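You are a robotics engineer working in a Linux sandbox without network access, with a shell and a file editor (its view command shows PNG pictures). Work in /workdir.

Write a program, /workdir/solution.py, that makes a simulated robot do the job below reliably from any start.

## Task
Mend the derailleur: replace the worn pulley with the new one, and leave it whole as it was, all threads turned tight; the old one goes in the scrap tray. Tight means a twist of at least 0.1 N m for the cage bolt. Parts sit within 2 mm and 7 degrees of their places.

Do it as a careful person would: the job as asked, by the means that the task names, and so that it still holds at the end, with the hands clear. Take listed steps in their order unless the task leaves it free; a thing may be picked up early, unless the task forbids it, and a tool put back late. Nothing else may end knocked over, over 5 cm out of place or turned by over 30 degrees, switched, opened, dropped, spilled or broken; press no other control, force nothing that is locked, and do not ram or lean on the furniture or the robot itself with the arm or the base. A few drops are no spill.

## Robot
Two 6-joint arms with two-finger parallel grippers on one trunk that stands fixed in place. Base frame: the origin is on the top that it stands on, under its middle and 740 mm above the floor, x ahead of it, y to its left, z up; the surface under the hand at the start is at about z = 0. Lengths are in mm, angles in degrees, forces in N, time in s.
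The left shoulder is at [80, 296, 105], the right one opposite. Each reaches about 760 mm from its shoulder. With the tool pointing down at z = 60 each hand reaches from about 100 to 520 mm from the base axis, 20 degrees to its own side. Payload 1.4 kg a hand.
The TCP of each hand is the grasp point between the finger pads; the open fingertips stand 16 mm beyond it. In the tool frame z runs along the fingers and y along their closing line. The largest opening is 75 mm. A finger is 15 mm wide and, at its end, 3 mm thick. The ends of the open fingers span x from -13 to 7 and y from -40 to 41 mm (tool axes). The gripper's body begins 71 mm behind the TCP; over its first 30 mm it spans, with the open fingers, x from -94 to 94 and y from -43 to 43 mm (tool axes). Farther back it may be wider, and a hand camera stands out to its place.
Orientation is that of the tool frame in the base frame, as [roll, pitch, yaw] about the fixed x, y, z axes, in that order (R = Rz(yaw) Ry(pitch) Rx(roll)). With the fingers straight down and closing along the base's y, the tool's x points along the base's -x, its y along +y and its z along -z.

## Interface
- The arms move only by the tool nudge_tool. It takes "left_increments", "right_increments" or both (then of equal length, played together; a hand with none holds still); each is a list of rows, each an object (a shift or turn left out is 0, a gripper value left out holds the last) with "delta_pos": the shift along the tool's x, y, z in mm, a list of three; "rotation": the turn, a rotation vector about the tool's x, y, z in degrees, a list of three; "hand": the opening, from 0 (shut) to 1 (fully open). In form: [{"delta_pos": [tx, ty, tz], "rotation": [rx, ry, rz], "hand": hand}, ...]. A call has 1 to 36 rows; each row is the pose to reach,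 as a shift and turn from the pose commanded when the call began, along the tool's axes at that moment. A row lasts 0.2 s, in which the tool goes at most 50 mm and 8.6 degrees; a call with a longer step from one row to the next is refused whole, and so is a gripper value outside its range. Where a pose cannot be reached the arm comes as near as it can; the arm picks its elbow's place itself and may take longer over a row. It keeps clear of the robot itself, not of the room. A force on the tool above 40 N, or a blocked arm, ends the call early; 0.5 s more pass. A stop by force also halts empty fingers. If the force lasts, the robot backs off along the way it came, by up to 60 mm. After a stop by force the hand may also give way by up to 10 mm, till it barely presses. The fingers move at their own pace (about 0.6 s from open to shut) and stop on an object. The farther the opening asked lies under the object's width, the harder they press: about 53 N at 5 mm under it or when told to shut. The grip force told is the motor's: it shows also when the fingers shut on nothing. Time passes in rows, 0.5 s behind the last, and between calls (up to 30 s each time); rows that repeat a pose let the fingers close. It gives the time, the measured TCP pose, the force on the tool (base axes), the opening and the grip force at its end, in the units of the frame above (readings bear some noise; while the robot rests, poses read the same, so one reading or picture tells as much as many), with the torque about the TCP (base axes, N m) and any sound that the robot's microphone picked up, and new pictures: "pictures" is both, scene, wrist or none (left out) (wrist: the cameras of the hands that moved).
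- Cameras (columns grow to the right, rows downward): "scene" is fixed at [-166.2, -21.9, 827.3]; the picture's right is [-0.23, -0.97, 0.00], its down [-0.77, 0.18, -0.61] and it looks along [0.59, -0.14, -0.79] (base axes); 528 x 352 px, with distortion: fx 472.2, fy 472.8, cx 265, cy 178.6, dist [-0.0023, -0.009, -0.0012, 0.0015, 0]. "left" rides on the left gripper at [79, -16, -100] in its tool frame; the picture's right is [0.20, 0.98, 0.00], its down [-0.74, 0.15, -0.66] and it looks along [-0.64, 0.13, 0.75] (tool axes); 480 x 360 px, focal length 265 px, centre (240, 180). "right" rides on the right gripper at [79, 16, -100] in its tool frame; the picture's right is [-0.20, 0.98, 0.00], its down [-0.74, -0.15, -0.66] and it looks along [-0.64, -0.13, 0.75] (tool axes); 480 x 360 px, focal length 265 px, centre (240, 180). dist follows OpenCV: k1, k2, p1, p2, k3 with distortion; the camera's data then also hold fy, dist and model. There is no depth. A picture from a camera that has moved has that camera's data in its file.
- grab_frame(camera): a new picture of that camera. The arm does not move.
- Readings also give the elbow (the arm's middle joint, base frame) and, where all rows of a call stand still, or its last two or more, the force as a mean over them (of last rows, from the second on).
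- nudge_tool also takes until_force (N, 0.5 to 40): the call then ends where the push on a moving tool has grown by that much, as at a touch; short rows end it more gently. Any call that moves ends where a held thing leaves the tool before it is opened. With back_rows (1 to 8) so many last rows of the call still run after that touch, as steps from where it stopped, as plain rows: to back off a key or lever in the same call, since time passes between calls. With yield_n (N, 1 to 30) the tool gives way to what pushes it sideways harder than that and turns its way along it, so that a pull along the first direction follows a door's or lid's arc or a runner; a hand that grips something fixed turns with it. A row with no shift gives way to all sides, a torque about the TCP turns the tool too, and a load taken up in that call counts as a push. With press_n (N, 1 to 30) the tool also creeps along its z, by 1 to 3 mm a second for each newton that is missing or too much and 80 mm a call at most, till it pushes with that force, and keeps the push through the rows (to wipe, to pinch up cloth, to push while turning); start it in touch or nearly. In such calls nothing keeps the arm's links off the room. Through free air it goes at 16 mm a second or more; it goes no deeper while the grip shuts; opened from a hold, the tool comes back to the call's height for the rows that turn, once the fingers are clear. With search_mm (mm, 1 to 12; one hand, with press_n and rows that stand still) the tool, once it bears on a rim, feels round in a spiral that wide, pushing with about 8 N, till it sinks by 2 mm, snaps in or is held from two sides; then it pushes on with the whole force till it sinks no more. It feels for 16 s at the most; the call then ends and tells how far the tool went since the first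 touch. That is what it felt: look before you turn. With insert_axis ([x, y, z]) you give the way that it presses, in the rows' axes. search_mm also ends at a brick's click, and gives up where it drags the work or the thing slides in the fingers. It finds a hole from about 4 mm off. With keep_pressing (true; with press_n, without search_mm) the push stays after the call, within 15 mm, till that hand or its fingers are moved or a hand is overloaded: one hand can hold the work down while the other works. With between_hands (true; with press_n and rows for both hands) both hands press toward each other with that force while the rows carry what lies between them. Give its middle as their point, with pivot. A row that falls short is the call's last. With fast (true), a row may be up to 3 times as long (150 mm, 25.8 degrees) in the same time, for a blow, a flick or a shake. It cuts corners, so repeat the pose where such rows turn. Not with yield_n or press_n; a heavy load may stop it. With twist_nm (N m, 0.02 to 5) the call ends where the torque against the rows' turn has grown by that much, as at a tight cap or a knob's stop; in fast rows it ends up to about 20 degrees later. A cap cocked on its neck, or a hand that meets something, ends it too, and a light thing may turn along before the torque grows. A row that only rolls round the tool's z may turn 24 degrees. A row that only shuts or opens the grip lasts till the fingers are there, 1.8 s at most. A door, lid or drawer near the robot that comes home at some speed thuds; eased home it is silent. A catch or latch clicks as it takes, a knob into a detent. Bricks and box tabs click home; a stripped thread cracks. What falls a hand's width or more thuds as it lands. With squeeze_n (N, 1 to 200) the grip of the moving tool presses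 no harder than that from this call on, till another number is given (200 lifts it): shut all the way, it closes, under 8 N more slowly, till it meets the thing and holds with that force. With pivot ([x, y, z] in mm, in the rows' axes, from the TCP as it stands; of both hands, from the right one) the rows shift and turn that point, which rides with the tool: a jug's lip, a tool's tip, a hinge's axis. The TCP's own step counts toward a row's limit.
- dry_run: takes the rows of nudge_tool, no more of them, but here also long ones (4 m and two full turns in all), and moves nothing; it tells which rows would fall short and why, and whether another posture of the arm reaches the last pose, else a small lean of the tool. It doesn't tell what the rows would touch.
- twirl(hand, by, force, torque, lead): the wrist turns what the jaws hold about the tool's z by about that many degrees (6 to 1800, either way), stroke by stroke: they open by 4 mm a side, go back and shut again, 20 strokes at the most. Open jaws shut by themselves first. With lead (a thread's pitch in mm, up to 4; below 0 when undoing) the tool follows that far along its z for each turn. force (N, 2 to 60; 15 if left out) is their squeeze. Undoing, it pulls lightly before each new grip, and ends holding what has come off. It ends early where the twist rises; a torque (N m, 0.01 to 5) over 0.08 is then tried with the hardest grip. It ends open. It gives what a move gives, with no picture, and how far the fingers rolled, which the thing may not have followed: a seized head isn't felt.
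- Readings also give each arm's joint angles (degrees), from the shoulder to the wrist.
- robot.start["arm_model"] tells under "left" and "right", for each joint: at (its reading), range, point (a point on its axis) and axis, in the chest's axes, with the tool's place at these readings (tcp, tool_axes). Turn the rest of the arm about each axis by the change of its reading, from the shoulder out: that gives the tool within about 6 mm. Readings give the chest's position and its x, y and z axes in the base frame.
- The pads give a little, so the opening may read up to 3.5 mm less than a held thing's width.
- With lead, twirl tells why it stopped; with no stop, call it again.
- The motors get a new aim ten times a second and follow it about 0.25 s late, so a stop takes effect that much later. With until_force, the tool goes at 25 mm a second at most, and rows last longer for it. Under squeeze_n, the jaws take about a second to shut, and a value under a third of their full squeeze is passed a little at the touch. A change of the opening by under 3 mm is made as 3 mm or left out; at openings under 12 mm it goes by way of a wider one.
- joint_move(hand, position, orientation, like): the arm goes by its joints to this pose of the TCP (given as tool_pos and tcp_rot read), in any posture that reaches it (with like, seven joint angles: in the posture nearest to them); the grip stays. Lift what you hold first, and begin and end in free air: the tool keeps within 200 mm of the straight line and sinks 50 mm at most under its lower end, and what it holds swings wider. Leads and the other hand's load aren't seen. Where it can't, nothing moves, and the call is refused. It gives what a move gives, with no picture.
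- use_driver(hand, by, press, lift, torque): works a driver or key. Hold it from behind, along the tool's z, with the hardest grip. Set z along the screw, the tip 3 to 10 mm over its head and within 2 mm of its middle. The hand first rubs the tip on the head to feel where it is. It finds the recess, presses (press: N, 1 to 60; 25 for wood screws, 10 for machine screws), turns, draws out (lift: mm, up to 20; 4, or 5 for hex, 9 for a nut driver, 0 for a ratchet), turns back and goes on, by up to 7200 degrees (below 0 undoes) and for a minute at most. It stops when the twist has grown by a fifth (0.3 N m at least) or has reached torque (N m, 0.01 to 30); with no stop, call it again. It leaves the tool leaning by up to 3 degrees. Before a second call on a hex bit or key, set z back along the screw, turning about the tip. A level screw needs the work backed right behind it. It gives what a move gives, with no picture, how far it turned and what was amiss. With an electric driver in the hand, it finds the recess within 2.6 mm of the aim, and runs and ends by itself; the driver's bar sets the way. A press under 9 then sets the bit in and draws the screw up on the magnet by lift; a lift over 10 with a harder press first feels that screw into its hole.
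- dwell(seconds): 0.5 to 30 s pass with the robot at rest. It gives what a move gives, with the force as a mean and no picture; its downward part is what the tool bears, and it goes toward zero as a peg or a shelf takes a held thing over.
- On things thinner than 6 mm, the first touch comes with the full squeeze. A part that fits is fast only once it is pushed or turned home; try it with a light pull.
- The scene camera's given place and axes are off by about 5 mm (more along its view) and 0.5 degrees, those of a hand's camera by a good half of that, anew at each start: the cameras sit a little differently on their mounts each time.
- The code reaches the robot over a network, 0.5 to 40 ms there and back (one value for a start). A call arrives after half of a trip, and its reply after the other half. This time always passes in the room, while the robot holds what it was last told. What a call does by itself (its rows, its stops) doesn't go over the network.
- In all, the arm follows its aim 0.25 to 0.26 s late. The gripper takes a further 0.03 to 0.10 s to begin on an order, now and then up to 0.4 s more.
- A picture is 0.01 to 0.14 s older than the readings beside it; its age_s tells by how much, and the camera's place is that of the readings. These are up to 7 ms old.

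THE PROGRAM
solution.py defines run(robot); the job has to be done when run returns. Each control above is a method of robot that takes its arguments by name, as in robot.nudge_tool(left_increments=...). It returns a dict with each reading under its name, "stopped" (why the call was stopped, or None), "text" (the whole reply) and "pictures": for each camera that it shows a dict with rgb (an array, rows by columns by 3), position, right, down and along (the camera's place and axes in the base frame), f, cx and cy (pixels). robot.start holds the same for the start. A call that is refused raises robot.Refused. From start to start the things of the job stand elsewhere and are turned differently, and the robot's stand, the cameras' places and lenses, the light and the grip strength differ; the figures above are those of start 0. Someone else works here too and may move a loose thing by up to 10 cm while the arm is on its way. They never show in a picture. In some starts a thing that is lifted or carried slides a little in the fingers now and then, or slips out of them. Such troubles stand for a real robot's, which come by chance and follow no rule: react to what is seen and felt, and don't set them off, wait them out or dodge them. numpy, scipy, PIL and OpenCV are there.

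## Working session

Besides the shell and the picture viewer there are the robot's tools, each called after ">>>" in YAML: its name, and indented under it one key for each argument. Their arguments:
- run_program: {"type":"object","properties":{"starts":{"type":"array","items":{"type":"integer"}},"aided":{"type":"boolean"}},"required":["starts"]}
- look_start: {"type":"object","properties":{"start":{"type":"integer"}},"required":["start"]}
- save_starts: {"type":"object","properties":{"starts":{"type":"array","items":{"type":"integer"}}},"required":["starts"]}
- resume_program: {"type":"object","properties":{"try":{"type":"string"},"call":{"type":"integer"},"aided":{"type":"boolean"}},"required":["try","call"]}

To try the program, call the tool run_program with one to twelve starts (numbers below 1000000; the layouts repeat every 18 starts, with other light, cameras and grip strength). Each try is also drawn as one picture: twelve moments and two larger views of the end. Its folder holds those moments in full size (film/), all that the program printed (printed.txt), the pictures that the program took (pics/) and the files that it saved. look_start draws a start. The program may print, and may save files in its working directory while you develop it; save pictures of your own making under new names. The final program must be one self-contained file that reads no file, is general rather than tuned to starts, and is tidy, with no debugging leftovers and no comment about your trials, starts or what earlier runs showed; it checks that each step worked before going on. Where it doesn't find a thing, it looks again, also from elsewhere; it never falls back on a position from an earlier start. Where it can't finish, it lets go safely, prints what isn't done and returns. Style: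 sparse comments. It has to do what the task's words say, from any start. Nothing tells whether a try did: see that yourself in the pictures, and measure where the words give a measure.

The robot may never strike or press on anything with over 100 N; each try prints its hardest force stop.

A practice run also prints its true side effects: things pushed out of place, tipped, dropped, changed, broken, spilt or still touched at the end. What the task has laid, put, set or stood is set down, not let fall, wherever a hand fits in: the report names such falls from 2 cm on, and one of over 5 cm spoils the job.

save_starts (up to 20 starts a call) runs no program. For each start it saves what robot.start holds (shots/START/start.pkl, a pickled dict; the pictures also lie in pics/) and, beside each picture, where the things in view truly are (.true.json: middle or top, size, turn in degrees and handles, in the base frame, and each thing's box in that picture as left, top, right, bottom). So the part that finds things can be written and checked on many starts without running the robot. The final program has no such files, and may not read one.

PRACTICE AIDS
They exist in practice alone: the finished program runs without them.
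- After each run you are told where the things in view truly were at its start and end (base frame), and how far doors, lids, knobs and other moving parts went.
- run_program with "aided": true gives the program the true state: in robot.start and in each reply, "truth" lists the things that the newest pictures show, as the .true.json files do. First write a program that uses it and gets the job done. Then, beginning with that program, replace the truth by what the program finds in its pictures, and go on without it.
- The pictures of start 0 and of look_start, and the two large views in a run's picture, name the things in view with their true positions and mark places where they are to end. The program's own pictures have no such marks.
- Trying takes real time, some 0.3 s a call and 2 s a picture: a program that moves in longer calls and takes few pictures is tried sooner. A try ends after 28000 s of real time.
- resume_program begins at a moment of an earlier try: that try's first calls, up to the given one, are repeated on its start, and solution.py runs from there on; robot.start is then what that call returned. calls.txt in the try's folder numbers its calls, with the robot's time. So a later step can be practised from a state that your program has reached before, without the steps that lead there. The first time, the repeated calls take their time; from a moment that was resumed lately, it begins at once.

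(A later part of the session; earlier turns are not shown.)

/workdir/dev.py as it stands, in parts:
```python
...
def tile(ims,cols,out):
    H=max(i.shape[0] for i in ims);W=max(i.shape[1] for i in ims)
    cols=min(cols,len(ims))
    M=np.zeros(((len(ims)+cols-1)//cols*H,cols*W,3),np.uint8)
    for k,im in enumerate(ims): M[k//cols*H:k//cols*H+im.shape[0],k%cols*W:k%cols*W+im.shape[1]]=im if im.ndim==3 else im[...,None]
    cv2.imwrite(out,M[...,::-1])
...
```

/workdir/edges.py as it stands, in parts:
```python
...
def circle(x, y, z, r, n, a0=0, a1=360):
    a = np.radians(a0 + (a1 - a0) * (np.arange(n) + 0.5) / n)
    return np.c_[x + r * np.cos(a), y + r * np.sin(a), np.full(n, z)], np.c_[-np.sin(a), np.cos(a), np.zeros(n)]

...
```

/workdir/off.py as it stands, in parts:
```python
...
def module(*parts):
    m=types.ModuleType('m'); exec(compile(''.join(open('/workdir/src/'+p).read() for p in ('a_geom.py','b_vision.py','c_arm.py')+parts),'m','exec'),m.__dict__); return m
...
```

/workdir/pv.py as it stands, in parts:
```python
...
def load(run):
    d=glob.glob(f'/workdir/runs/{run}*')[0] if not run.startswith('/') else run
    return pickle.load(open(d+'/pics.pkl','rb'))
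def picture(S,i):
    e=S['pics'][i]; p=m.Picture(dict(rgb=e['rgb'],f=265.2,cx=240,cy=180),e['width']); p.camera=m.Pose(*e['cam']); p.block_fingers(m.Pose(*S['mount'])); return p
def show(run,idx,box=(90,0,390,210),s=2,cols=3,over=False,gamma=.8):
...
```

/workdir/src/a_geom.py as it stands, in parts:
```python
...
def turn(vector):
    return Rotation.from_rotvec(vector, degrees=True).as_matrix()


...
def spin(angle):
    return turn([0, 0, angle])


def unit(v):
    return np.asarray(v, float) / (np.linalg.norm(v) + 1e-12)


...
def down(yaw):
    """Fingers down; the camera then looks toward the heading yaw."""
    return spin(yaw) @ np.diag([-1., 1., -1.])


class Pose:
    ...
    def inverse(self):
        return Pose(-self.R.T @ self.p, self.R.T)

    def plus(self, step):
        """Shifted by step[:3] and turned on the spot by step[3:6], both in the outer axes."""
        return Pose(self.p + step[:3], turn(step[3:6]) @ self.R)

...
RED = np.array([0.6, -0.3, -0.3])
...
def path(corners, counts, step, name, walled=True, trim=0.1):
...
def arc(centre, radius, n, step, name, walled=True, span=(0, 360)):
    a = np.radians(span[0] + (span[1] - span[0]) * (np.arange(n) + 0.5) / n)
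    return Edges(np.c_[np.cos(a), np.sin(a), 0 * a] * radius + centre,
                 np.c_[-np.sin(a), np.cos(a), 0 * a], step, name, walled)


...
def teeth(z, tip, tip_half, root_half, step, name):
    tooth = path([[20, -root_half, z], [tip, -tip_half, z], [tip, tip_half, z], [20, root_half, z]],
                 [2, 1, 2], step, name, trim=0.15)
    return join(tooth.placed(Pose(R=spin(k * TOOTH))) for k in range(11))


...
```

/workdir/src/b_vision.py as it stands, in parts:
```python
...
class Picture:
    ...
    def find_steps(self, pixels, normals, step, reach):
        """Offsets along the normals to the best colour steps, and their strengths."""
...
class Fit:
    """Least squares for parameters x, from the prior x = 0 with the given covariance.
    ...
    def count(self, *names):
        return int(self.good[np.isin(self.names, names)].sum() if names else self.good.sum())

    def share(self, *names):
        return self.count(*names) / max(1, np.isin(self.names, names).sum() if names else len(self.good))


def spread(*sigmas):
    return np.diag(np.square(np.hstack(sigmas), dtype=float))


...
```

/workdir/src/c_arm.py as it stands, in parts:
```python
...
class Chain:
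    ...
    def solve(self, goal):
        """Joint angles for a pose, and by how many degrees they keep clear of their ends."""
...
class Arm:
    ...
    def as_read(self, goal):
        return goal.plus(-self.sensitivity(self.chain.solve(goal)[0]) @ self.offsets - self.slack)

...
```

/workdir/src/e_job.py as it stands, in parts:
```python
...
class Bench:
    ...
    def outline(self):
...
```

```bash
cd /workdir; cat src/z_dev.py tr.sh pv.py sub.py; ls runs | tail -30
```

```text
# ---- development wrapper
import pickle, sys, types, io, traceback, time as _time
np.set_printoptions(suppress=True, precision=2, linewidth=200)
CONFIG = {}
exec(open('/workdir/config.py').read(), CONFIG)
_mod = sys.modules['sol'] = types.ModuleType('sol')
for _c in (Pose, Edges, Grid, Table, Chain, Arm, Job, Bench, Picture):
    _c.__module__ = 'sol'; setattr(_mod, _c.__name__, _c)
LOG = open('trace.txt', 'w'); PICS = []; STATE = dict(calls=0, job=None, truth=None)
def say(*a): print(*a, file=LOG, flush=True)
def where():
    j = STATE['job']; p = j.arm.pose if j.frame is None else j.frame.inverse() @ j.arm.pose
    yaw = heading(-p.R[:, 0]); return np.r_[p.p, turn_vector(p.R @ down(yaw).T)[:2], yaw].round(1)
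class Spy:
    def __init__(self, robot): self.robot = robot; self.start = robot.start; self.Refused = robot.Refused
    def nudge_tool(self, **k):
        STATE['calls'] += 1; return self.robot.nudge_tool(**k)
    def dwell(self, **k):
        STATE['calls'] += 1; return self.robot.dwell(**k)
    def grab_frame(self, **k):
        STATE['calls'] += 1; r = self.robot.grab_frame(**k); STATE['truth'] = r.get('truth'); return r
def callers(): return '<'.join(f.name for f in traceback.extract_stack()[-3:-8:-1] if not f.name.startswith(('_', '<', 'run')) or f.name == 'run_in')
_play = Arm.play
def _play2(self, aims, widths=None, touching=False, **o):
    _play(self, aims, widths, touching, **o); r = self.reply
    extra = [l for l in r['text'].split('\n') if l.strip() and not l.strip().startswith(("left_", "right_", "chest", "time_s", "right joints", "stopped", "left joints"))]
    say(STATE['calls'], f"{r['time_s']:.0f}s", callers(), len(aims), where(), 'F', r['right_contact_force'], 'Mz', r['right_wrist_torque'][2], 'w', r['right_width'], r['stopped'] or '', extra or '')
Arm.play = _play2
_picture = Arm.picture
def _picture2(self):
    p = _picture(self); PICS.append(dict(call=STATE['calls'], pic=p, who=callers(), truth=STATE['truth'])); j = STATE['job']
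    say(STATE['calls'], 'picture', len(PICS) - 1, callers())
    for t in STATE['truth'] or []:
        if 'centre' in t and any(n in t['name'] for n in ('pulley', 'bolt', 'plate')):
            key = (t['name'], tuple(t['centre']), t['yaw'], t['tilt'])
            if key not in STATE.setdefault('told', set()):
                STATE['told'].add(key); g = STATE.get('guide')
                if t['name'] == 'guide pulley' and g is None: STATE['guide'] = g = Pose([*t['centre'][:2], 0], spin(-45))
                say('      truth', t['name'], g.inverse()(t['centre']).round(1) if g else t['centre'], t['yaw'], t['tilt'])
    return p
Arm.picture = _picture2
_init = Fit.__init__
def _init2(self, *a, **k): _init(self, *a, **k); STATE.setdefault('fits', []).append(self)
Fit.__init__ = _init2
def watch(owner, name, tell):
    f = owner[name] if isinstance(owner, dict) else getattr(owner, name)
    def _g(*a, **k):
        STATE['fits'] = []; r = f(*a, **k); fits = STATE['fits']; best = max(fits, key=lambda f: f.count()) if fits else None
        say('     ', name, *(('n', best.count(), round(best.share(), 2)) if best else ()), *tell(r, best, *a)); return r
    owner.__setitem__(name, _g) if isinstance(owner, dict) else setattr(owner, name, _g)
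def told(p):
    if p is None: return ('None',)
    d = STATE['job'].frame.inverse() @ p; return d.p.round(1), 'axis', np.degrees(np.arcsin(d.R[:2, 2])).round(1), 'yaw', round(heading(d.R[:, 0]), 1)
watch(Bench, 'look', lambda r, f, *a: ('corr', f.x.round(1), 'at', where()))
watch(Job, 'bolt_height', lambda r, f, *a: (r if r is None else round(r, 2),))
watch(globals(), 'fit_part', lambda r, f, *a: (a[1].name[0], *told(r)))
watch(Bench, 'plan', lambda r, f, *a: told(r and r[-1] @ Pose(R=down(0))))
watch(Bench, 'free_spot', lambda r, f, *a: told(r))
watch(Table, 'tray', lambda r, f, *a: told(r))
watch(Table, 'leaflet', lambda r, f, *a: told(r))
watch(Table, 'red_spot', lambda r, f, *a: told(None if r is None else Pose([*r, 0])))
def run(robot):
    spy = Spy(robot); first = 0
    if CONFIG.get('state') and 'arm_model' not in robot.start or CONFIG.get('force'):
        first, STATE['calls'], STATE['guide'], job = pickle.load(open('/workdir/runs/' + CONFIG['state'], 'rb')); job.arm.robot = spy
    else: job = Job(spy)
    STATE['job'] = job; steps = job.steps(); t0 = _time.time()
    try:
        for k, (name, step) in enumerate(steps):
            if k < first or k in CONFIG.get('skip', ()): continue
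            if k > CONFIG.get('last', 99): break
            job.arm.robot = None; keep = job.arm.reply; job.arm.reply = {a: b for a, b in keep.items() if a not in ('pictures', 'truth')}
            pickle.dump((k, STATE['calls'], STATE.get('guide'), job), open(f'step{k}.pkl', 'wb')); job.arm.robot = spy
            say('=====', k, name, 'after call', STATE['calls'], round(_time.time() - t0))
            CONFIG.get('instead', {}).get(k, lambda job, g: step())(job, globals())
        print('ran through')
    except Exception as e:
        print('FAILED in', name, 'call', STATE['calls'], repr(e)[:200]); say(traceback.format_exc())
    try: job.withdraw()
    finally:
        say('=====', 'end', STATE['calls'], round(_time.time() - t0))
        pickle.dump(dict(frame=job.frame and (job.frame.p, job.frame.R), mount=(job.arm.mount.p, job.arm.mount.R), pics=[dict(call=e['call'], who=e['who'], truth=e['truth'], rgb=e['pic'].rgb, cam=(e['pic'].camera.p, e['pic'].camera.R), width=e['pic'].width) for e in PICS]), open('pics.pkl', 'wb'))
# usage: tr.sh run step [until] [filter]
for T in runs/$1*/trace.txt; do echo "## $T"; sed -n "/===== $2 /,/===== ${3:-end} /p" $T | grep -vE "settle|truth (cage|guide|worn)| picture |travel<|leave<|look n|withdraw|^ *(File|~|\^|CONFIG)" | grep -E "${4:-.}" | sed 's/go<move<//; s/<take_new//; s/<pick / /; s/Mz [-0-9.]* //; s/  */ /g; s/\[ /[/g' | cut -c1-170; done
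import sys,pickle,glob,numpy as np,cv2
from off import module
from dev import tile
m=module('d_find.py','e_job.py','f_job.py')
def load(run):
    d=glob.glob(f'/workdir/runs/{run}*')[0] if not run.startswith('/') else run
    return pickle.load(open(d+'/pics.pkl','rb'))
def picture(S,i):
    e=S['pics'][i]; p=m.Picture(dict(rgb=e['rgb'],f=265.2,cx=240,cy=180),e['width']); p.camera=m.Pose(*e['cam']); p.block_fingers(m.Pose(*S['mount'])); return p
def show(run,idx,box=(90,0,390,210),s=2,cols=3,over=False,gamma=.8):
    S=load(run); ims=[]
    for i in idx:
        p=picture(S,i); x0,y0,x1,y1=box
        im=cv2.resize((255*(p.rgb[y0:y1,x0:x1]/255.)**gamma).astype(np.uint8),None,fx=s,fy=s,interpolation=cv2.INTER_CUBIC)
        if over:
            b=m.Bench.__new__(m.Bench); b.on_post,b.plate_on=over
            e,c=b.outline(); px,n,seen=p.outline(e,p.camera.inverse()@m.Pose(*S['frame']),c)
            for u in px[seen]: cv2.circle(im,tuple(((u-[x0,y0])*s).astype(int).tolist()),1,(0,255,0),-1)
        cv2.putText(im,f"{i} {S['pics'][i]['who'].replace('picture<','')[:34]}",(3,14),0,.5,(255,255,0)); ims.append(im)
    tile(ims,cols,'/workdir/tmp/m.png')
def sub(p,*pairs):
    p='/workdir/src/'+p; s=open(p).read()
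    for a,b in pairs:
        assert s.count(a)==1,(a,s.count(a))
        s=s.replace(a,b)
    open(p,'w').write(s)
024_start1
025_start0
025_start1
025_start2
025_start3
025_start4
025_start5
025_start6
025_start7
025_start8
026_start10
026_start11
026_start12
026_start13
026_start14
026_start15
026_start16
026_start17
026_start9
028_start1
029_start12
029_start3
030_start0
030_start10
030_start12
030_start15
030_start16
030_start17
030_start2
030_start4
```

```bash
cd /workdir; grep -vE "truth (cage|guide|worn)" runs/030_start12/trace.txt | sed -n '/===== 1/,$p' | cut -c1-260 | head -70
```

```text
===== 1 undoing the first cage bolt after call 30 21
      plan [256.6 167.2  14.3] axis [-17.3 -17.5] yaw 45.3
31 29s travel<travel<go_to_perch<examine_new<take_new 7 [ 64.8 -48.6 124.7   0.6  -0.2  45.5] F [0.9, -0.5, 0.4] Mz 0.03 w 59.9  
32 32s travel<travel<go_to_perch<examine_new<take_new 11 [222.6 132.4 114.4  17.6 -17.1  45.4] F [-4.3, -1.0, -1.2] Mz 0.02 w 59.9  
33 picture 14 picture<examine_new<take_new<pick
      red_spot [263.4 174.2  -0. ] axis [0. 0.] yaw 45.3
      fit_part n 50 1.0 new [266.5 175.9   3.5] axis [ 0.1 -0.1] yaw 65.6
      plan [268.1 177.5  12.7] axis [-17.2 -17.6] yaw 45.6
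34 36s travel<travel<leave<free_spot 11 [ 67.9 -47.7 120.9  -0.    0.3  45. ] F [-1.0, 0.0, -0.9] Mz -0.03 w 59.9  
35 37s travel<travel<views<free_spot 2 [ 87.5 -67.2 136.1   0.2   0.1  43.5] F [-2.1, 0.1, -1.4] Mz 0.0 w 75.1  
36 picture 15 picture<look<views<free_spot
      look n 80 0.78 corr [ 0.7  0.8 -0.3  0.1 -0.2  0.3] at [ 87.4 -66.2 135.8   0.4  -0.   43.8]
      free_spot n 80 0.78 [ 83.7 -75.6  -0. ] axis [0. 0.] yaw 45.3
37 38s travel<travel<go_to_perch<take_new<pick 2 [ 67.7 -51.3 121.1  -0.2   0.6  45. ] F [0.6, -0.4, 0.8] Mz 0.01 w 59.9  
38 41s travel<travel<go_to_perch<take_new<pick 12 [235.  143.5 117.7  18.8 -18.1  45.4] F [-4.6, 0.9, -1.6] Mz 0.01 w 59.9  
39 42s go<move<pick_pulley<take_new<pick 5 [252.1 161.   39.6  16.6 -16.1  45.4] F [0.7, 0.6, -0.1] Mz 0.0 w 59.9  
40 43s go<move<settle<pick_pulley<take_new 1 [255.3 166.3  57.4  18.4 -17.8  45.3] F [-2.1, -0.1, -0.4] Mz 0.0 w 59.9  
41 44s go<move<settle<pick_pulley<take_new 1 [252.9 162.2  51.6  17.6 -17.1  45.3] F [5.3, 0.2, 1.6] Mz 0.0 w 59.9  
42 45s go<move<settle<pick_pulley<take_new 1 [255.1 164.8  57.9  18.5 -17.9  45.3] F [-3.7, 0.0, 0.0] Mz 0.03 w 59.9  
43 picture 16 picture<pick_pulley<take_new<pick
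      fit_part n 51 1.0 new [270.8 179.8   6.1] axis [-0.1 -0.1] yaw 65.5
44 46s go<move<pick_pulley<take_new<pick 3 [262.5 171.8  34.6  18.1 -17.6  45.3] F [-30.8, -0.9, -0.7] Mz -0.05 w 35.9  ["right hand out of reach, approached as far as the arm can: row 3 (row 3: the arm can't take that pose from this posture; short by 12.0 mm 
45 47s go<move<settle<pick_pulley<take_new 1 [265.4 173.8  39.   19.1 -18.5  45.2] F [-6.6, -0.3, -0.8] Mz -0.03 w 35.9 stopped in row 1 (right hand): the force on the tool passed its limit at 40 N (the readings are from after the stop); the commanded pose is 
46 48s go<move<settle<pick_pulley<take_new 1 [260.4 169.2  22.4  16.9 -16.6  45.3] F [0.1, 0.0, 1.3] Mz -0.04 w 35.9 stopped in row 1 (right hand): the force on the tool passed its limit at 40 N (the readings are from after the stop); the commanded pose is now
47 48s go<move<settle<pick_pulley<take_new 1 [257.8 165.8  18.4  16.  -15.8  45.4] F [-0.1, -0.2, 2.5] Mz -0.04 w 35.9 stopped in row 1 (right hand): the force on the tool passed its limit at 40 N (the readings are from after the stop); the commanded pose is n
48 picture 17 picture<pick_pulley<take_new<pick
      fit_part n 3 0.08 new None
49 50s go<move<leave<take_new<pick 5 [244.8 154.9  59.5  16.1 -15.8  45.2] F [5.9, 0.1, 1.3] Mz -0.02 w 35.9  ['stops so far: 3, the hardest at 40 N']
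50 52s go<move<leave<take_new<pick 5 [226.3 133.1 108.5  19.2 -18.5  44.7] F [4.0, -1.3, 1.3] Mz 0.03 w 35.9  ['stops so far: 3, the hardest at 40 N']
51 54s travel<travel<leave<take_new<pick 11 [ 69.3 -48.3 120.5   0.2   0.   44.5] F [0.1, -1.1, -0.6] Mz 0.01 w 35.9  ['stops so far: 3, the hardest at 40 N']
      plan [268.1 177.5  12.7] axis [-17.2 -17.6] yaw 45.6
52 57s travel<travel<go_to_perch<examine_new<take_new 1 [ 67.2 -50.4 120.6  -0.3   0.5  45. ] F [0.3, 0.2, 0.1] Mz -0.01 w 59.9  ['stops so far: 3, the hardest at 40 N']
53 60s travel<travel<go_to_perch<examine_new<take_new 12 [236.3 143.1 116.4  18.8 -18.2  45.4] F [-4.6, 0.6, -0.7] Mz -0.05 w 59.9  ['stops so far: 3, the hardest at 40 N']
54 picture 18 picture<examine_new<take_new<pick
      red_spot [311.3 216.8  -0. ] axis [0. 0.] yaw 45.3
      fit_part n 49 0.98 new [285.6 195.8  33.8] axis [-4.  -4.2] yaw 65.4
      plan [287.  197.3  43.8] axis [-24.2 -24.6] yaw 45.2
55 63s travel<travel<go_to_perch<take_new<pick 2 [238.7 146.2 128.2  23.8 -23.5  44.9] F [3.2, 0.5, 0.5] Mz -0.03 w 59.9  ['stops so far: 3, the hardest at 40 N']
56 64s go<move<pick_pulley<take_new<pick 5 [271.2 183.   84.6  26.4 -26.   44.7] F [-3.9, 0.3, -1.0] Mz -0.01 w 59.9  ['stops so far: 3, the hardest at 40 N']
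57 65s go<move<settle<pick_pulley<take_new 1 [268.8 178.7  75.8  25.4 -24.8  44.8] F [4.1, 0.6, 0.5] Mz -0.04 w 59.9  ['stops so far: 3, the hardest at 40 N']
58 66s go<move<settle<pick_pulley<take_new 1 [266.2 179.6  74.3  25.3 -24.7  45.1] F [5.6, -0.2, 1.1] Mz 0.0 w 59.9  ['stops so far: 3, the hardest at 40 N']
59 66s go<move<settle<pick_pulley<take_new 1 [268.7 179.1  81.   25.7 -25.1  44.9] F [-1.3, 0.4, -0.6] Mz 0.0 w 59.9  ['stops so far: 3, the hardest at 40 N']
60 picture 19 picture<pick_pulley<take_new<pick
      fit_part n 0 0.0 new None
61 68s go<move<leave<take_new<pick 4 [254.  163.5 104.   25.4 -24.9  44.5] F [3.5, 0.3, 0.5] Mz 0.0 w 59.9  ['stops so far: 3, the hardest at 40 N']
62 71s travel<travel<leave<take_new<pick 12 [ 67.6 -52.1 124.4  -0.1   0.3  44.4] F [3.0, 0.8, 0.4] Mz -0.02 w 59.9  ['stops so far: 3, the hardest at 40 N']
      plan [287.  197.3  43.8] axis [-24.2 -24.6] yaw 45.2
63 73s travel<travel<go_to_perch<examine_new<take_new 1 [ 67.2 -51.4 124.   -0.1   0.3  45. ] F [-0.9, -0.1, -0.9] Mz 0.0 w 59.9  ['stops so far: 3, the hardest at 40 N']
64 76s travel<travel<go_to_perch<examine_new<take_new 12 [241.6 149.8 139.1  26.1 -25.5  45. ] F [-1.9, -0.8, -0.7] Mz 0.01 w 59.9  ['stops so far: 3, the hardest at 40 N']
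65 picture 20 picture<examine_new<take_new<pick
      red_spot [263.4 174.2  -0. ] axis [0. 0.] yaw 45.3
      fit_part n 27 1.0 new [265.5 174.5   0.9] axis [-0.5 -0.5] yaw 32.8
      plan [266.9 176.3  10.2] axis [-14.8 -19.7] yaw 52.8
66 78s travel<travel<go_to_perch<take_new<pick 2 [238.6 141.6 118.7  21.1 -15.9  52.6] F [-5.0, 0.4, -2.0] Mz -0.01 w 59.9  ['stops so far: 3, the hardest at 40 N']
67 80s go<move<pick_pulley<take_new<pick 5 [255.2 162.7  51.6  20.1 -15.   52.7] F [-5.5, 0.5, -1.5] Mz -0.03 w 59.9  ['stops so far: 3, the hardest at 40 N']
68 80s go<move<settle<pick_pulley<take_new 1 [253.8 160.5  43.   19.3 -14.2  52.6] F [3.3, 0.5, 1.9] Mz 0.01 w 59.9  ['stops so far: 3, the hardest at 40 N']
69 81s go<move<settle<pick_pulley<take_new 1 [253.9 161.4  48.1  19.8 -15.   52.6] F [4.4, 0.5, 0.1] Mz 0.03 w 59.9  ['stops so far: 3, the hardest at 40 N']
70 82s go<move<settle<pick_pulley<take_new 1 [256.1 162.1  52.5  20.4 -15.1  52.5] F [-2.4, -0.3, -1.5] Mz -0.01 w 59.9  ['stops so far: 3, the hardest at 40 N']
71 picture 21 picture<pick_pulley<take_new<pick
      fit_part n 50 1.0 new [270.3 177.4   5.2] axis [ 0.  -0.1] yaw 32.7
72 83s go<move<pick_pulley<take_new<pick 3 [269.7 176.   38.7  21.4 -16.5  52.6] F [-36.7, -0.3, -0.1] Mz -0.01 w 35.9  ["right hand out of reach, approached as far as the arm can: row 3 (row 3: the arm can't take that pose from this posture; short by 6.0 mm a
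73 84s go<move<settle<pick_pulley<take_new 1 [272.1 182.7  48.6  23.1 -18.4  53.1] F [2.1, -0.2, 0.1] Mz 0.05 w 35.9 stopped in row 1 (right hand): the arm was blocked (hand on something outside); the commanded pose is now the measured one ["right hand out of 
74 85s go<move<settle<pick_pulley<take_new 1 [267.3 174.5  35.6  20.9 -16.5  52.8] F [0.8, -0.4, 0.5] Mz 0.01 w 35.9 stopped in row 1 (right hand): the force on the tool passed its limit at 40 N (the readings are from after the stop); the commanded pose is now
75 86s go<move<settle<pick_pulley<take_new 1 [264.6 170.7  30.5  20.  -15.7  52.7] F [2.1, -0.2, 3.0] Mz -0.03 w 35.9 stopped in row 1 (right hand): the force on the tool passed its limit at 40 N (the readings are from after the stop); the commanded pose is no
76 picture 22 picture<pick_pulley<take_new<pick
      truth new pulley [263.  172.5   5. ] -123.0 0
      fit_part n 0 0.0 new None
77 88s go<move<leave<take_new<pick 4 [250.4 155.7  77.3  20.2 -15.6  52.7] F [2.0, 0.4, 1.8] Mz 0.0 w 35.9  ['stops so far: 6, the hardest at 40 N']
78 89s go<move<leave<take_new<pick 4 [241.7 141.9 102.6  20.  -15.7  52.5] F [2.7, 0.1, 0.9] Mz -0.01 w 35.9  ['stops so far: 6, the hardest at 40 N']
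79 92s travel<travel<leave<take_new<pick 12 [ 70.7 -51.1 124.8   0.6  -0.   52.3] F [2.1, 0.1, 0.8] Mz 0.01 w 35.9  ['stops so far: 6, the hardest at 40 N']
```

```bash
cd /workdir; grep -vE "truth (cage|guide|worn)" runs/030_start0/trace.txt | sed -n '/===== 1/,$p' | cut -c1-300 | head -70; cat runs/030_start0/printed.txt
```

```text
===== 1 undoing the first cage bolt after call 30 21
      plan [94.9 83.  11.6] axis [0. 0.] yaw 48.0
31 27s travel<travel<go_to_perch<examine_new<take_new 5 [ 36.4 -16.  125.7   0.5  -0.1  48.2] F [-1.6, -0.5, -0.3] Mz -0.03 w 60.1  
32 29s travel<travel<go_to_perch<examine_new<take_new 5 [ 88.7  68.8 127.4   7.3  -4.3  47.6] F [-3.1, -1.8, -0.9] Mz 0.01 w 60.1  
33 picture 14 picture<examine_new<take_new<pick
      red_spot [94.9 83.   0. ] axis [0. 0.] yaw 48.0
      fit_part n 51 1.0 new [97.7 87.5 -0. ] axis [-0.2  0. ] yaw 73.2
      plan [97.7 87.5  6.6] axis [0. 0.] yaw 53.2
34 30s travel<travel<go_to_perch<take_new<pick 1 [ 90.5  73.  121.2   7.2  -4.2  53. ] F [-2.2, -1.0, -1.4] Mz -0.04 w 60.1  
35 31s go<move<pick_pulley<take_new<pick 5 [95.7 88.4 51.6  0.2 -0.1 53.2] F [-2.9, -0.6, -1.0] Mz 0.04 w 60.1  
36 32s go<move<settle<pick_pulley<take_new 1 [96.5 88.1 52.1  0.4 -0.1 53.1] F [-0.8, -0.7, -0.2] Mz 0.01 w 60.1  
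37 33s go<move<settle<pick_pulley<take_new 1 [97.6 88.5 51.8 -0.   0.  53. ] F [-1.3, 0.2, -0.7] Mz -0.02 w 60.1  
38 34s go<move<settle<pick_pulley<take_new 1 [97.6 86.5 49.8 -0.3  0.4 53.5] F [4.9, 1.1, 1.1] Mz -0.03 w 60.1  
39 picture 15 picture<pick_pulley<take_new<pick
      fit_part n 51 1.0 new [99.5 85.7  0.3] axis [-0.1 -0. ] yaw 73.2
40 35s go<move<pick_pulley<take_new<pick 3 [99.2 86.9 20.2 -0.1  0.1 53.4] F [2.2, 0.3, -0.8] Mz 0.0 w 35.9  
41 36s go<move<settle<pick_pulley<take_new 1 [98.3 85.6 16.6 -0.1  0.  53.1] F [0.5, 0.4, -0.1] Mz 0.03 w 35.9  
42 36s go<move<settle<pick_pulley<take_new 1 [101.1  88.6  22.    0.5  -0.4  53.1] F [-1.2, 0.2, -0.3] Mz 0.01 w 35.9  
43 37s go<move<settle<pick_pulley<take_new 1 [99.2 84.2 15.3 -0.2  0.2 53.1] F [-3.4, -0.4, -0.4] Mz -0.01 w 35.9  
44 picture 16 picture<pick_pulley<take_new<pick
      fit_part n 43 1.0 new [99.8 85.8 -0.5] axis [0.3 0. ] yaw 73.0
45 38s go<move<pick_pulley<take_new<pick 1 [99.9 85.8 10.6 -0.2  0.3 53.3] F [-3.5, -1.1, -1.0] Mz -0.02 w 35.9  
46 picture 17 picture<pick_pulley<take_new<pick
      fit_part n 41 0.95 new [99.2 86.3 -0.4] axis [0.2 0.2] yaw 73.0
47 39s go<move<settle<pick_pulley<take_new 1 [100.1  86.6   8.6  -0.1   0.1  53.1] F [6.0, 1.6, 7.2] Mz 0.08 w 35.9  
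48 40s go<move<settle<pick_pulley<take_new 1 [99.1 86.4  8.8 -0.   0.2 53.1] F [1.3, -0.4, 0.9] Mz 0.01 w 35.9  
49 41s go<move<pick_pulley<take_new<pick 5 [99.4 86.7  8.3 -0.   0.1 53. ] F [1.5, -0.6, 2.9] Mz -0.04 w 35.9  
50 42s go<shift<pick_pulley<take_new<pick 1 [99.3 86.5  8.4 -0.   0.  53. ] F [1.7, 0.4, 2.2] Mz 0.0 w 35.9  
51 44s fingers<grip<pick_pulley<take_new<pick 3 [99.7 86.2  8.4 -0.1  0.1 52.8] F [0.4, 0.4, 2.5] Mz 0.01 w 21.1  
52 45s go<shift<take_new<pick 6 [99.1 85.5 17.4 -0.6  0.4 52.8] F [-1.0, -0.1, -0.9] Mz 0.03 w 21.1  
53 picture 18 check_load<take_new<pick
      truth new pulley [99.  86.3 14. ] -16.0 1
      fit_part n 31 0.84 new [98.7 84.8  9.8] axis [1.3 1.7] yaw 77.5
54 47s go<move<leave<take_new<pick 4 [97.2 84.2 63.6  3.  -1.7 52.8] F [1.4, -0.1, 0.0] Mz 0.01 w 20.8  
55 49s go<move<leave<take_new<pick 4 [ 93.9  76.4 109.7   6.4  -3.5  52.6] F [-0.2, -0.1, -0.5] Mz -0.02 w 0.0 stopped in row 4 (right hand): the held thing left the tool; the commanded pose is now the measured one 
56 51s travel<travel<leave<take_new<pick 8 [ 36.6 -16.7 123.4   0.1   0.1  52.6] F [1.8, 0.9, -0.1] Mz 0.02 w 0.0  
57 53s travel<travel<views<free_spot 8 [-67.4 -22.7 140.5   0.    0.3  78.7] F [1.0, 1.3, 1.4] Mz -0.03 w 0.0  
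58 picture 19 picture<look<views<free_spot
      truth new pulley [99.7 72.8  5. ] -39.0 0
      look n 61 0.7 corr [ 0.2  0.1  0.  -0.2 -0.1 -0.1] at [-67.3 -22.5 140.5  -0.1   0.1  78.6]
      free_spot n 61 0.7 [-69.  -33.1   0. ] axis [0. 0.] yaw 48.0
      plan [-69.6 -33.    7.6] axis [ 1.3 -0.5] yaw 158.3
59 56s travel<travel<go_to_perch<set_down<pick 11 [-66.7 -34.9 124.1   0.3   1.4 157.8] F [0.9, 0.6, 1.8] Mz 0.01 w 0.0  
60 58s go<move<set_down<pick 7 [-68.8 -32.4  52.1   0.6   1.3 158. ] F [1.1, -0.2, 0.9] Mz 0.0 w 0.0  
61 60s go<move<set_down<pick 5 [-69.7 -32.4  17.4   0.7   1.3 158.4] F [-0.1, 0.2, 1.2] Mz 0.01 w 0.0  
62 62s go<move<set_down<pick 8 [-70.7 -32.5   2.3   0.2   1.4 158.5] F [0.4, -0.3, -0.6] Mz -0.01 w 0.0  
63 63s fingers<release<set_down<pick 3 [-70.9 -32.8   1.9   0.2   1.4 158.5] F [0.5, -0.1, -0.2] Mz -0.03 w 36.1  
64 64s go<shift<set_down<pick 4 [-71.3 -35.2  13.4  -0.2   1.4 158.4] F [0.4, 0.4, 0.7] Mz -0.03 w 36.1  
65 66s fingers<withdraw 3 [-71.3 -34.8  13.8   0.    1.3 158.4] F [-0.6, -0.3, -0.1] Mz 0.01 w 36.1  
66 67s go<move<leave<withdraw 4 [-70.9 -34.   58.8   0.4   1.3 158.3] F [-0.7, 0.2, -0.3] Mz -0.01 w 36.1  
67 68s go<move<leave<withdraw 5 [-69.1 -35.6 108.8   0.1   1.3 158.4] F [-2.8, -0.5, -1.3] Mz 0.01 w 36.1  
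68 72s travel<travel<withdraw 17 [  65.9 -134.   150.4   -0.     0.1   38.3] F [-1.6, 0.1, -1.2] Mz 0.01 w 36.1  
===== end 68 55
ran through
```

```bash
cd /workdir; grep -E "^(44|45|72|73) " runs/030_start12/trace.txt | cut -c1-700; ls runs/030_start0 runs/030_start0/film; cat runs/030_start12/calls.txt | sed -n 40,48p | cut -c1-250; python3 - <<'E'
import pickle,numpy as np
s=pickle.load(open('shots/1/start.pkl','rb'))
print(s['arm_model']['right'])
E
```

```text
44 46s go<move<pick_pulley<take_new<pick 3 [262.5 171.8  34.6  18.1 -17.6  45.3] F [-30.8, -0.9, -0.7] Mz -0.05 w 35.9  ["right hand out of reach, approached as far as the arm can: row 3 (row 3: the arm can't take that pose from this posture; short by 12.0 mm and 0.0 degrees)"]
45 47s go<move<settle<pick_pulley<take_new 1 [265.4 173.8  39.   19.1 -18.5  45.2] F [-6.6, -0.3, -0.8] Mz -0.03 w 35.9 stopped in row 1 (right hand): the force on the tool passed its limit at 40 N (the readings are from after the stop); the commanded pose is now the measured one ["right hand out of reach, approached as far as the arm can: row 1 (row 1: the arm can't take that pose from this posture; short by 14.0 mm and 0.0 degrees)", 'stops so far: 1, the hardest at 40 N']
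72 83s go<move<pick_pulley<take_new<pick 3 [269.7 176.   38.7  21.4 -16.5  52.6] F [-36.7, -0.3, -0.1] Mz -0.01 w 35.9  ["right hand out of reach, approached as far as the arm can: row 3 (row 3: the arm can't take that pose from this posture; short by 6.0 mm and 0.0 degrees)", 'stops so far: 3, the hardest at 40 N']
73 84s go<move<settle<pick_pulley<take_new 1 [272.1 182.7  48.6  23.1 -18.4  53.1] F [2.1, -0.2, 0.1] Mz 0.05 w 35.9 stopped in row 1 (right hand): the arm was blocked (hand on something outside); the commanded pose is now the measured one ["right hand out of reach, approached as far as the arm can: row 1 (row 1: the arm can't take that pose from this posture; short by 9.0 mm and 1.0 degrees)", 'stops so far: 4, the hardest at 40 N']
runs/030_start0:
calls.txt
film
film.png
pics
pics.pkl
printed.txt
solution.py
step0.pkl
step1.pkl
trace.txt

runs/030_start0/film:
00_0s.png
01_6s.png
02_12s.png
03_23s.png
04_29s.png
05_34s.png
06_39s.png
07_45s.png
08_51s.png
09_63s.png
10_69s.png
11_72s.png
40 43.1 s nudge_tool
41 43.9 s nudge_tool
42 44.6 s nudge_tool
43 44.6 s grab_frame
44 45.7 s nudge_tool
45 46.6 s nudge_tool
46 47.6 s nudge_tool
47 48.5 s nudge_tool
48 48.6 s grab_frame
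{'at': [0.35, 26.3, 0.0, 73.31, 82.03, 89.87, 0.47], 'range': [[-148.0, 173.0], [-88.0, 118.0], [0.0, 0.0], [2.0, 175.0], [-88.0, 88.0], [2.0, 178.0], [-118.0, 118.0]], 'point': [[60.0, -300.0, -40.9], [80.0, -299.9, 0.0], [80.0, -299.9, 0.0], [197.0, -299.1, 236.7], [448.6, -297.6, 255.0], [485.9, -297.4, 179.9], [445.4, -297.6, 145.7]], 'axis': [[0.0, 0.0, 1.0], [-0.0061, 1.0, 0.0], [0.0, 0.0, 0.0], [-0.0061, 1.0, 0.0], [-0.0061, 1.0, 0.0], [-0.9996, -0.0061, 0.0286], [-0.0286, 0.0021, -0.9996]], 'slides': [False, False, False, False, False, False, False], 'tcp': [397.7, -297.2, 16.0], 'tool_axes': [[-0.9996, 0.0021, 0.0286], [0.0021, 1.0, 0.002], [-0.0286, 0.0021, -0.9996]]}
```

```bash
cd /workdir; cat off.py | head -30; cat > tmp/a1.py <<'E'
import sys,pickle,types,numpy as np
sys.path.insert(0,'/workdir')
from off import module
m=module('d_find.py','e_job.py','f_job.py')
sys.modules['sol']=m
np.set_printoptions(suppress=True,precision=1,linewidth=200)
k,c,g,job=pickle.load(open('runs/030_start12/step1.pkl','rb'))
arm=job.arm
print(job.frame.p, arm.offsets)
def P(x,y,z,a,b,yaw): return job.frame@m.Pose([x,y,z],m.turn([a,b,0])@m.down(yaw))
for v in [(222.6,132.4,114.4,17.6,-17.1,45.4),(252.1,161,39.6,16.6,-16.1,45.4),(255.1,164.8,57.9,18.5,-17.9,45.3),(262.5,171.8,34.6,18.1,-17.6,45.3),(272.4,181.4,27,17.6,-17.2,45.3),(268.1,177.5,12.7,17.6,-17.2,45.3)]:
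    p=arm.as_read(P(*v)); q,r=arm.chain.solve(p); print(v,p.p,q,r)
E
python3 tmp/a1.py
```

```text
import pickle,time,types,numpy as np,cv2
from sv import load
from dev import tile
np.set_printoptions(suppress=True, precision=2, linewidth=200)
def module(*parts):
    m=types.ModuleType('m'); exec(compile(''.join(open('/workdir/src/'+p).read() for p in ('a_geom.py','b_vision.py','c_arm.py')+parts),'m','exec'),m.__dict__); return m
def setup(m,s):
    S=load(s); L=S['log']
    start=dict(L[0]['reply']); start['arm_model']=S['model']; start['chest position']=S['chest']
    a=m.Arm(types.SimpleNamespace(start=start))
    a.mount,share=m.find_mount([m.Picture(e['pic'],e['reply']['right_width']) for e in L[:2]])
    def pic(i):
        a.reply=L[i]['reply']; p=m.Picture(L[i]['pic'],a.width); p.camera=a.pose@a.mount; p.block_fingers(a.mount); return p
    T={}
    for e in L:
        for t in e['truth'] or []:
            if 'centre' in t: T[t['name']]=t
    return a,pic,T,share
[ 346.9 -195.2    0. ] [ 0.2  0.7  0.3  5.2  2.   0.3 28.  11.1  0.3 -0.1 -1.   0.3 -0.3 -0.3 -1.5  0.3  0.   0.1]
(222.6, 132.4, 114.4, 17.6, -17.1, 45.4) [ 593.4 -265.1  121.9] [ 3.  44.1 43.1 63.  88.5  2.8] 23.12138769806034
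(252.1, 161, 39.6, 16.6, -16.1, 45.4) [ 634.3 -266.2   46.7] [ 2.6 58.5 33.7 59.4 88.3  2.5] 13.68529650035395
(255.1, 164.8, 57.9, 18.5, -17.9, 45.3) [ 639.  -265.8   66.1] [ 2.7 56.6 33.8 58.6 88.4  2.6] 13.806714250634002
(262.5, 171.8, 34.6, 18.1, -17.6, 45.3) [ 649.1 -266.1   42.6] [ 2.6 61.4 30.  58.2 88.4  2.5] 9.981971364147068
(272.4, 181.4, 27, 17.6, -17.2, 45.3) [ 662.8 -266.5   35. ] [ 2.5 74.9  5.  69.7 88.4  2.4] -90.0
(268.1, 177.5, 12.7, 17.6, -17.2, 45.3) [ 657.  -266.1   20.5] [ 2.6 66.8 24.1 59.2 88.5  2.5] 4.12207716987173
```

```bash
cd /workdir; sh tr.sh 030_start10 1 end "fit_part|Trouble|grip" | head -20; sh tr.sh 030_start2 1 end "fit_part|Trouble|grip" | head -20; python3 - <<'E'
from pv import *
S=load('030_start10')
print([(i,e['who'][:22]) for i,e in enumerate(S['pics'])][13:])
n=len(S['pics'])
show('030_start10',list(range(n-6,n)))
E
```

```text
## runs/030_start10/trace.txt
 fit_part n 55 1.0 new [281.1 50.1 14. ] axis [-1. 0.7] yaw 84.0
 fit_part n 42 0.76 new [282. 48.8 12.4] axis [-0.2 -0. ] yaw 83.9
 fit_part n 29 0.64 new [281.7 48.5 12.4] axis [0.6 -0.8] yaw 84.0
 fit_part n 22 0.52 new [281.9 48. 13. ] axis [0.5 -0.7] yaw 84.1
56 49s fingers<grip<pick_pulley 3 [281.1 47.7 21.1 0.8 0.2 -25.7] F [-1.0, 0.4, 1.6] w 21.0 
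 fit_part n 16 0.43 new None
 raise Trouble('the part is not seen in the fingers')
<run_path>.Trouble: the part is not seen in the fingers
## runs/030_start2/trace.txt
 fit_part n 75 1.0 new [141.9 74. 8.4] axis [-23.4 -13.9] yaw 34.2
 fit_part n 50 0.86 new [142.7 74.5 8.2] axis [-23.3 -12.5] yaw 34.1
 fit_part n 38 0.83 new [142.8 74.3 8.5] axis [-22.6 -12.5] yaw 34.1
 fit_part n 23 0.5 new None
 fit_part n 75 1.0 new [143.6 74.7 7.6] axis [-22.5 -12. ] yaw 69.0
 fit_part n 51 1.0 new [142.3 74.5 8.6] axis [-22.7 -12.3] yaw 69.3
 fit_part n 40 0.91 new [143.4 73.5 7.9] axis [-22.3 -12.5] yaw 69.1
 fit_part n 31 0.74 new [143.3 74. 7.9] axis [-22.3 -12.3] yaw 69.0
81 68s fingers<grip<pick_pulley 3 [139.5 74.3 14.6 12.5 -22.4 3.5] F [-1.8, 1.0, 4.5] w 22.4 
 fit_part n 24 0.59 new [136.8 71.9 14.1] axis [-22.6 -11.8] yaw 67.4
[(13, 'picture<look<views<sur'), (14, 'picture<look<views<sur'), (15, 'picture<examine_new<ta'), (16, 'picture<pick_pulley<ta'), (17, 'picture<pick_pulley<ta'), (18, 'picture<pick_pulley<ta'), (19, 'check_load<take_new<pi')]
```

View /workdir/tmp/m.png

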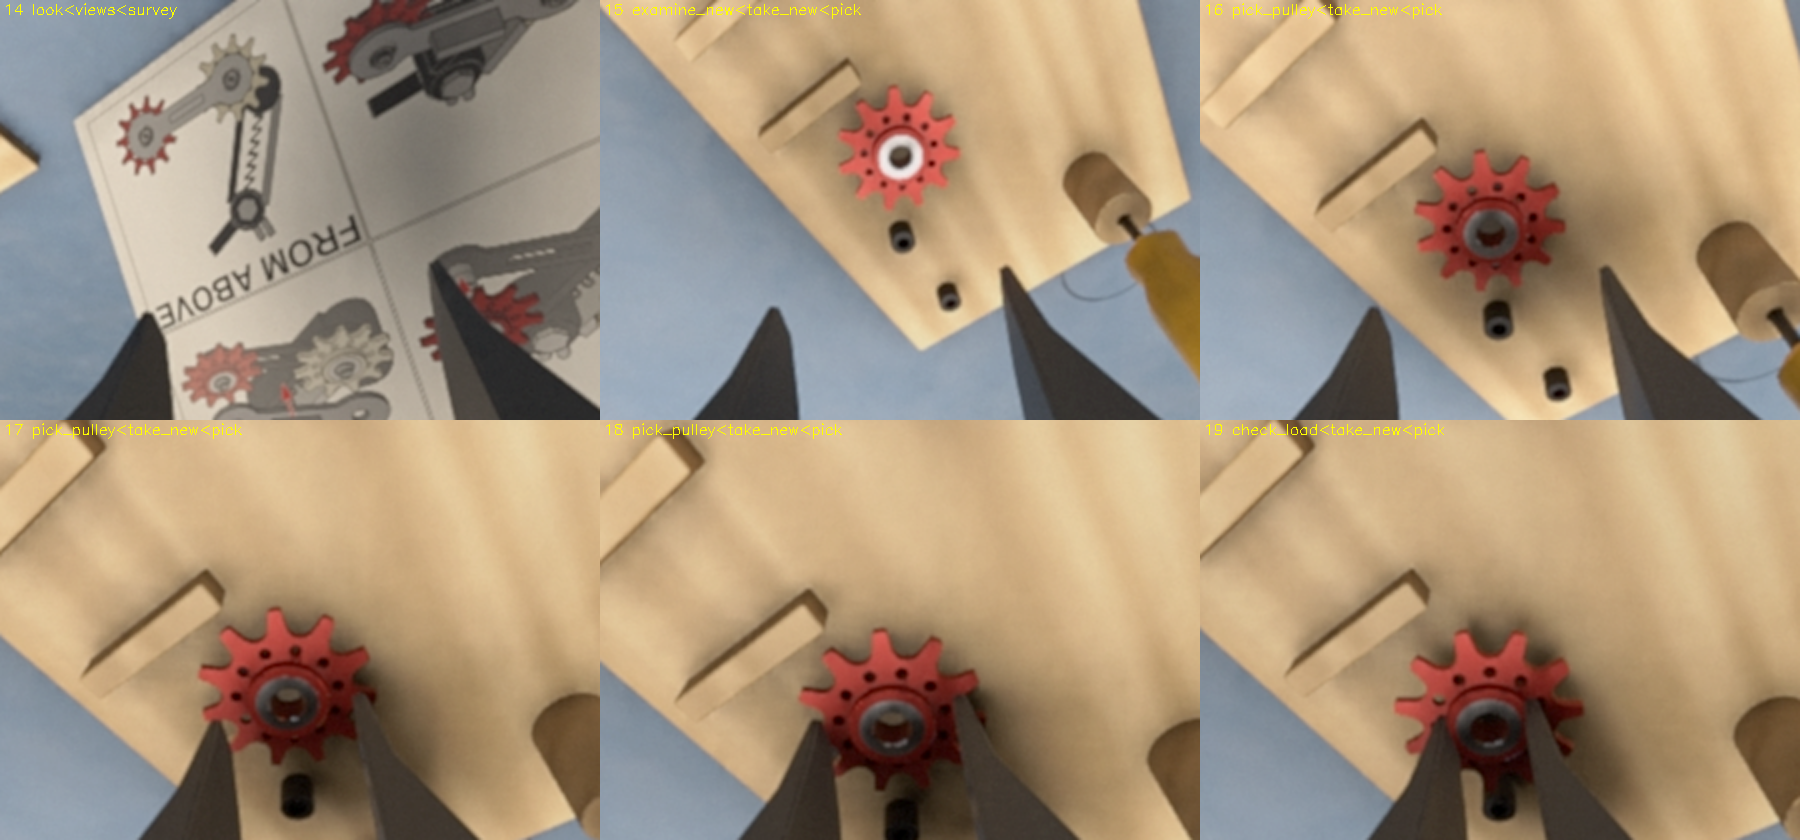

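```bash
cd /workdir; cat > tmp/a2.py <<'E'
import sys; sys.path.insert(0,'/workdir')
from pv import *
import glob
np.set_printoptions(suppress=True,precision=1,linewidth=200)
REDS=[np.array(v) for v in ([0.6,-.3,-.3],[.45,-.65,0],[.5,-.6,0],[.4,-.7,0],[.55,-.7,0.1])]
def NEW(RED): return m.teeth(6.65, 26.0, 1.66, 2.6, RED, 'new') + m.arc([0, 0, 10.65], 9.04, 20, -RED, 'ring', walled=False)
for d in sorted(glob.glob('runs/030_*'))+['runs/028_start1']:
    S=load('/workdir/'+d); F=m.Pose(*S['frame'])
    lines=open(d+'/trace.txt').read().split('\n'); last=None
    for k,l in enumerate(lines):
        if ' picture ' in l: idx=int(l.split()[2])
        if 'fit_part' in l and ' new ' in l:
            import re
            v=[float(x) for x in re.findall(r'-?\d+\.?\d*',l.split(' new ')[1])]
            if len(v)==6:
                ax=np.sin(np.radians(v[3:5])); n=np.r_[ax,np.sqrt(1-ax@ax)]
                x=m.spin(v[5])[:,0]; x[2]=-(x@n)/n[2]; x=m.unit(x)
                last=F@m.Pose(v[:3],np.c_[x,np.cross(n,x),n])
            if last is None or d.endswith('12') and idx>16: continue
            p=picture(S,idx); out=[]
            for R in REDS:
                e=NEW(R); f=m.Fit(lambda x:[(p,e,p.camera.inverse()@last.plus(x),())],m.spread([2]*3,[2,2,3]),6)
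                out.append(f'{f.count():3d} {f.share():.2f} {f.x[:3]}'.ljust(28))
            if 'examine' not in S['pics'][idx]['who']: print(d[-7:],idx,S['pics'][idx]['who'][:14],*out)
E
python3 tmp/a2.py | cut -c1-175
```

```text
_start0 15 picture<pick_p  50 0.98 [ 0.1 -0.  -0.2]     48 0.94 [-0.1  0.   0.1]     50 0.98 [-0.2  0.   0.3]     47 0.92 [-0.2  0.   0.2]     50 0.98 [-0.2  0.1  0.3]   
_start0 16 picture<pick_p  42 0.98 [-0.  -0.1  0.1]     43 1.00 [-0.6  0.   0.8]     42 0.98 [-0.6  0.1  0.8]     42 0.98 [-0.7  0.1  0.9]     43 1.00 [-0.4  0.   0.6]   
_start0 17 picture<pick_p  41 0.95 [-0.3  0.   0.3]     43 0.98 [-0.7  0.2  0.8]     43 0.98 [-0.6  0.2  0.7]     39 0.89 [-0.5  0.1  0.5]     44 1.00 [-0.7  0.2  0.8]   
_start0 18 check_load<tak  31 0.84 [-0.   0.  -0.1]     33 0.89 [ 0.1  0.  -0.2]     31 0.84 [ 0.   0.  -0.1]     32 0.86 [ 0.   0.  -0.1]     29 0.81 [-0.   0.1  0. ]   
start10 16 picture<pick_p  41 0.75 [-0. -0. -0.]        54 0.98 [-0.1  0.2  0.3]     51 0.93 [-0.1  0.1  0.2]     55 1.00 [-0.1  0.5  0.7]     51 0.93 [-0.  -0.1 -0.2]   
start10 17 picture<pick_p  29 0.64 [-0.   0.1  0.1]     25 0.56 [0.  0.5 0.9]        26 0.58 [-0.   0.2  0.5]     27 0.60 [0.  0.6 1.1]        27 0.60 [-0.  -0.   0.1]   
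start10 18 picture<pick_p  22 0.52 [0.  0.2 0.4]        19 0.45 [-0.1  0.1  0.3]     21 0.50 [0.  0.1 0.4]        20 0.48 [-0.1  0.1  0.3]     21 0.50 [-0.  -0.   0.2]   
start10 19 check_load<tak   2 0.05 [1.2 0.  0.2]         3 0.07 [-1.8  0.7 -0.2]      2 0.05 [ 2.4  0.8 -0.5]      2 0.05 [-2.1  0.4 -0.2]      2 0.05 [ 2.4  0.8 -0.5]   
start12 16 picture<pick_p  51 1.00 [ 0.1 -0.  -0.1]     50 0.98 [ 0.3 -0.1 -0.3]     50 1.00 [ 0.1 -0.  -0.1]     45 0.90 [ 0.8 -0.1 -0.7]     51 1.00 [ 0.1 -0.  -0.1]   Traceback (most recent call last):
  File "/workdir/tmp/a2.py", line 8, in <module>
    S=load('/workdir/'+d); F=m.Pose(*S['frame'])
                             ~~~~~~^^^^^^^^^^^^^
TypeError: m.Pose() argument after * must be an iterable, not NoneType
```

```bash
cd /workdir; cat > tmp/a3.py <<'E'
import sys; sys.path.insert(0,'/workdir')
from pv import *
S=load('030_start10'); F=m.Pose(*S['frame']); ims=[]
for idx,v in ((17,[281.7,48.5,12.4]),(18,[281.9,48,13]),):
  for R in ([0.6,-.3,-.3],[.45,-.65,0]):
    R=np.array(R); e=m.teeth(6.65, 26.0, 1.66, 2.6, R, 'new') + m.arc([0, 0, 10.65], 9.04, 20, -R, 'ring', walled=False)
    p=picture(S,idx); g=F@m.Pose(v,m.spin(84))
    f=m.Fit(lambda x:[(p,e,p.camera.inverse()@g.plus(x),())],m.spread([2]*3,[2,2,3]),6)
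    px,n,seen=p.outline(e,p.camera.inverse()@g.plus(f.x))
    off,st=p.find_steps(px,n,e.step,1.5)
    x0,y0,s=180,85,7
    im=cv2.resize((255*(p.rgb[y0:y0+110,x0:x0+110]/255.)**.7).astype(np.uint8),None,fx=s,fy=s,interpolation=cv2.INTER_CUBIC)
    for u,nn,o,k,ok in zip(px[seen],n[seen],off[seen],st[seen],f.good):
        cv2.circle(im,tuple(((u-[x0,y0])*s).astype(int).tolist()),2,(0,255,0) if ok else (0,255,255),-1)
        w=((u+nn*o-[x0,y0])*s).astype(int).tolist()
        cv2.circle(im,tuple(w),2,(255,255,0),-1); cv2.putText(im,str(int(k)),(w[0]+3,w[1]),0,.35,(255,255,255))
    ims.append(im)
tile(ims,2,'/workdir/tmp/m.png')
E
python3 tmp/a3.py
```

```text
(no output)
```

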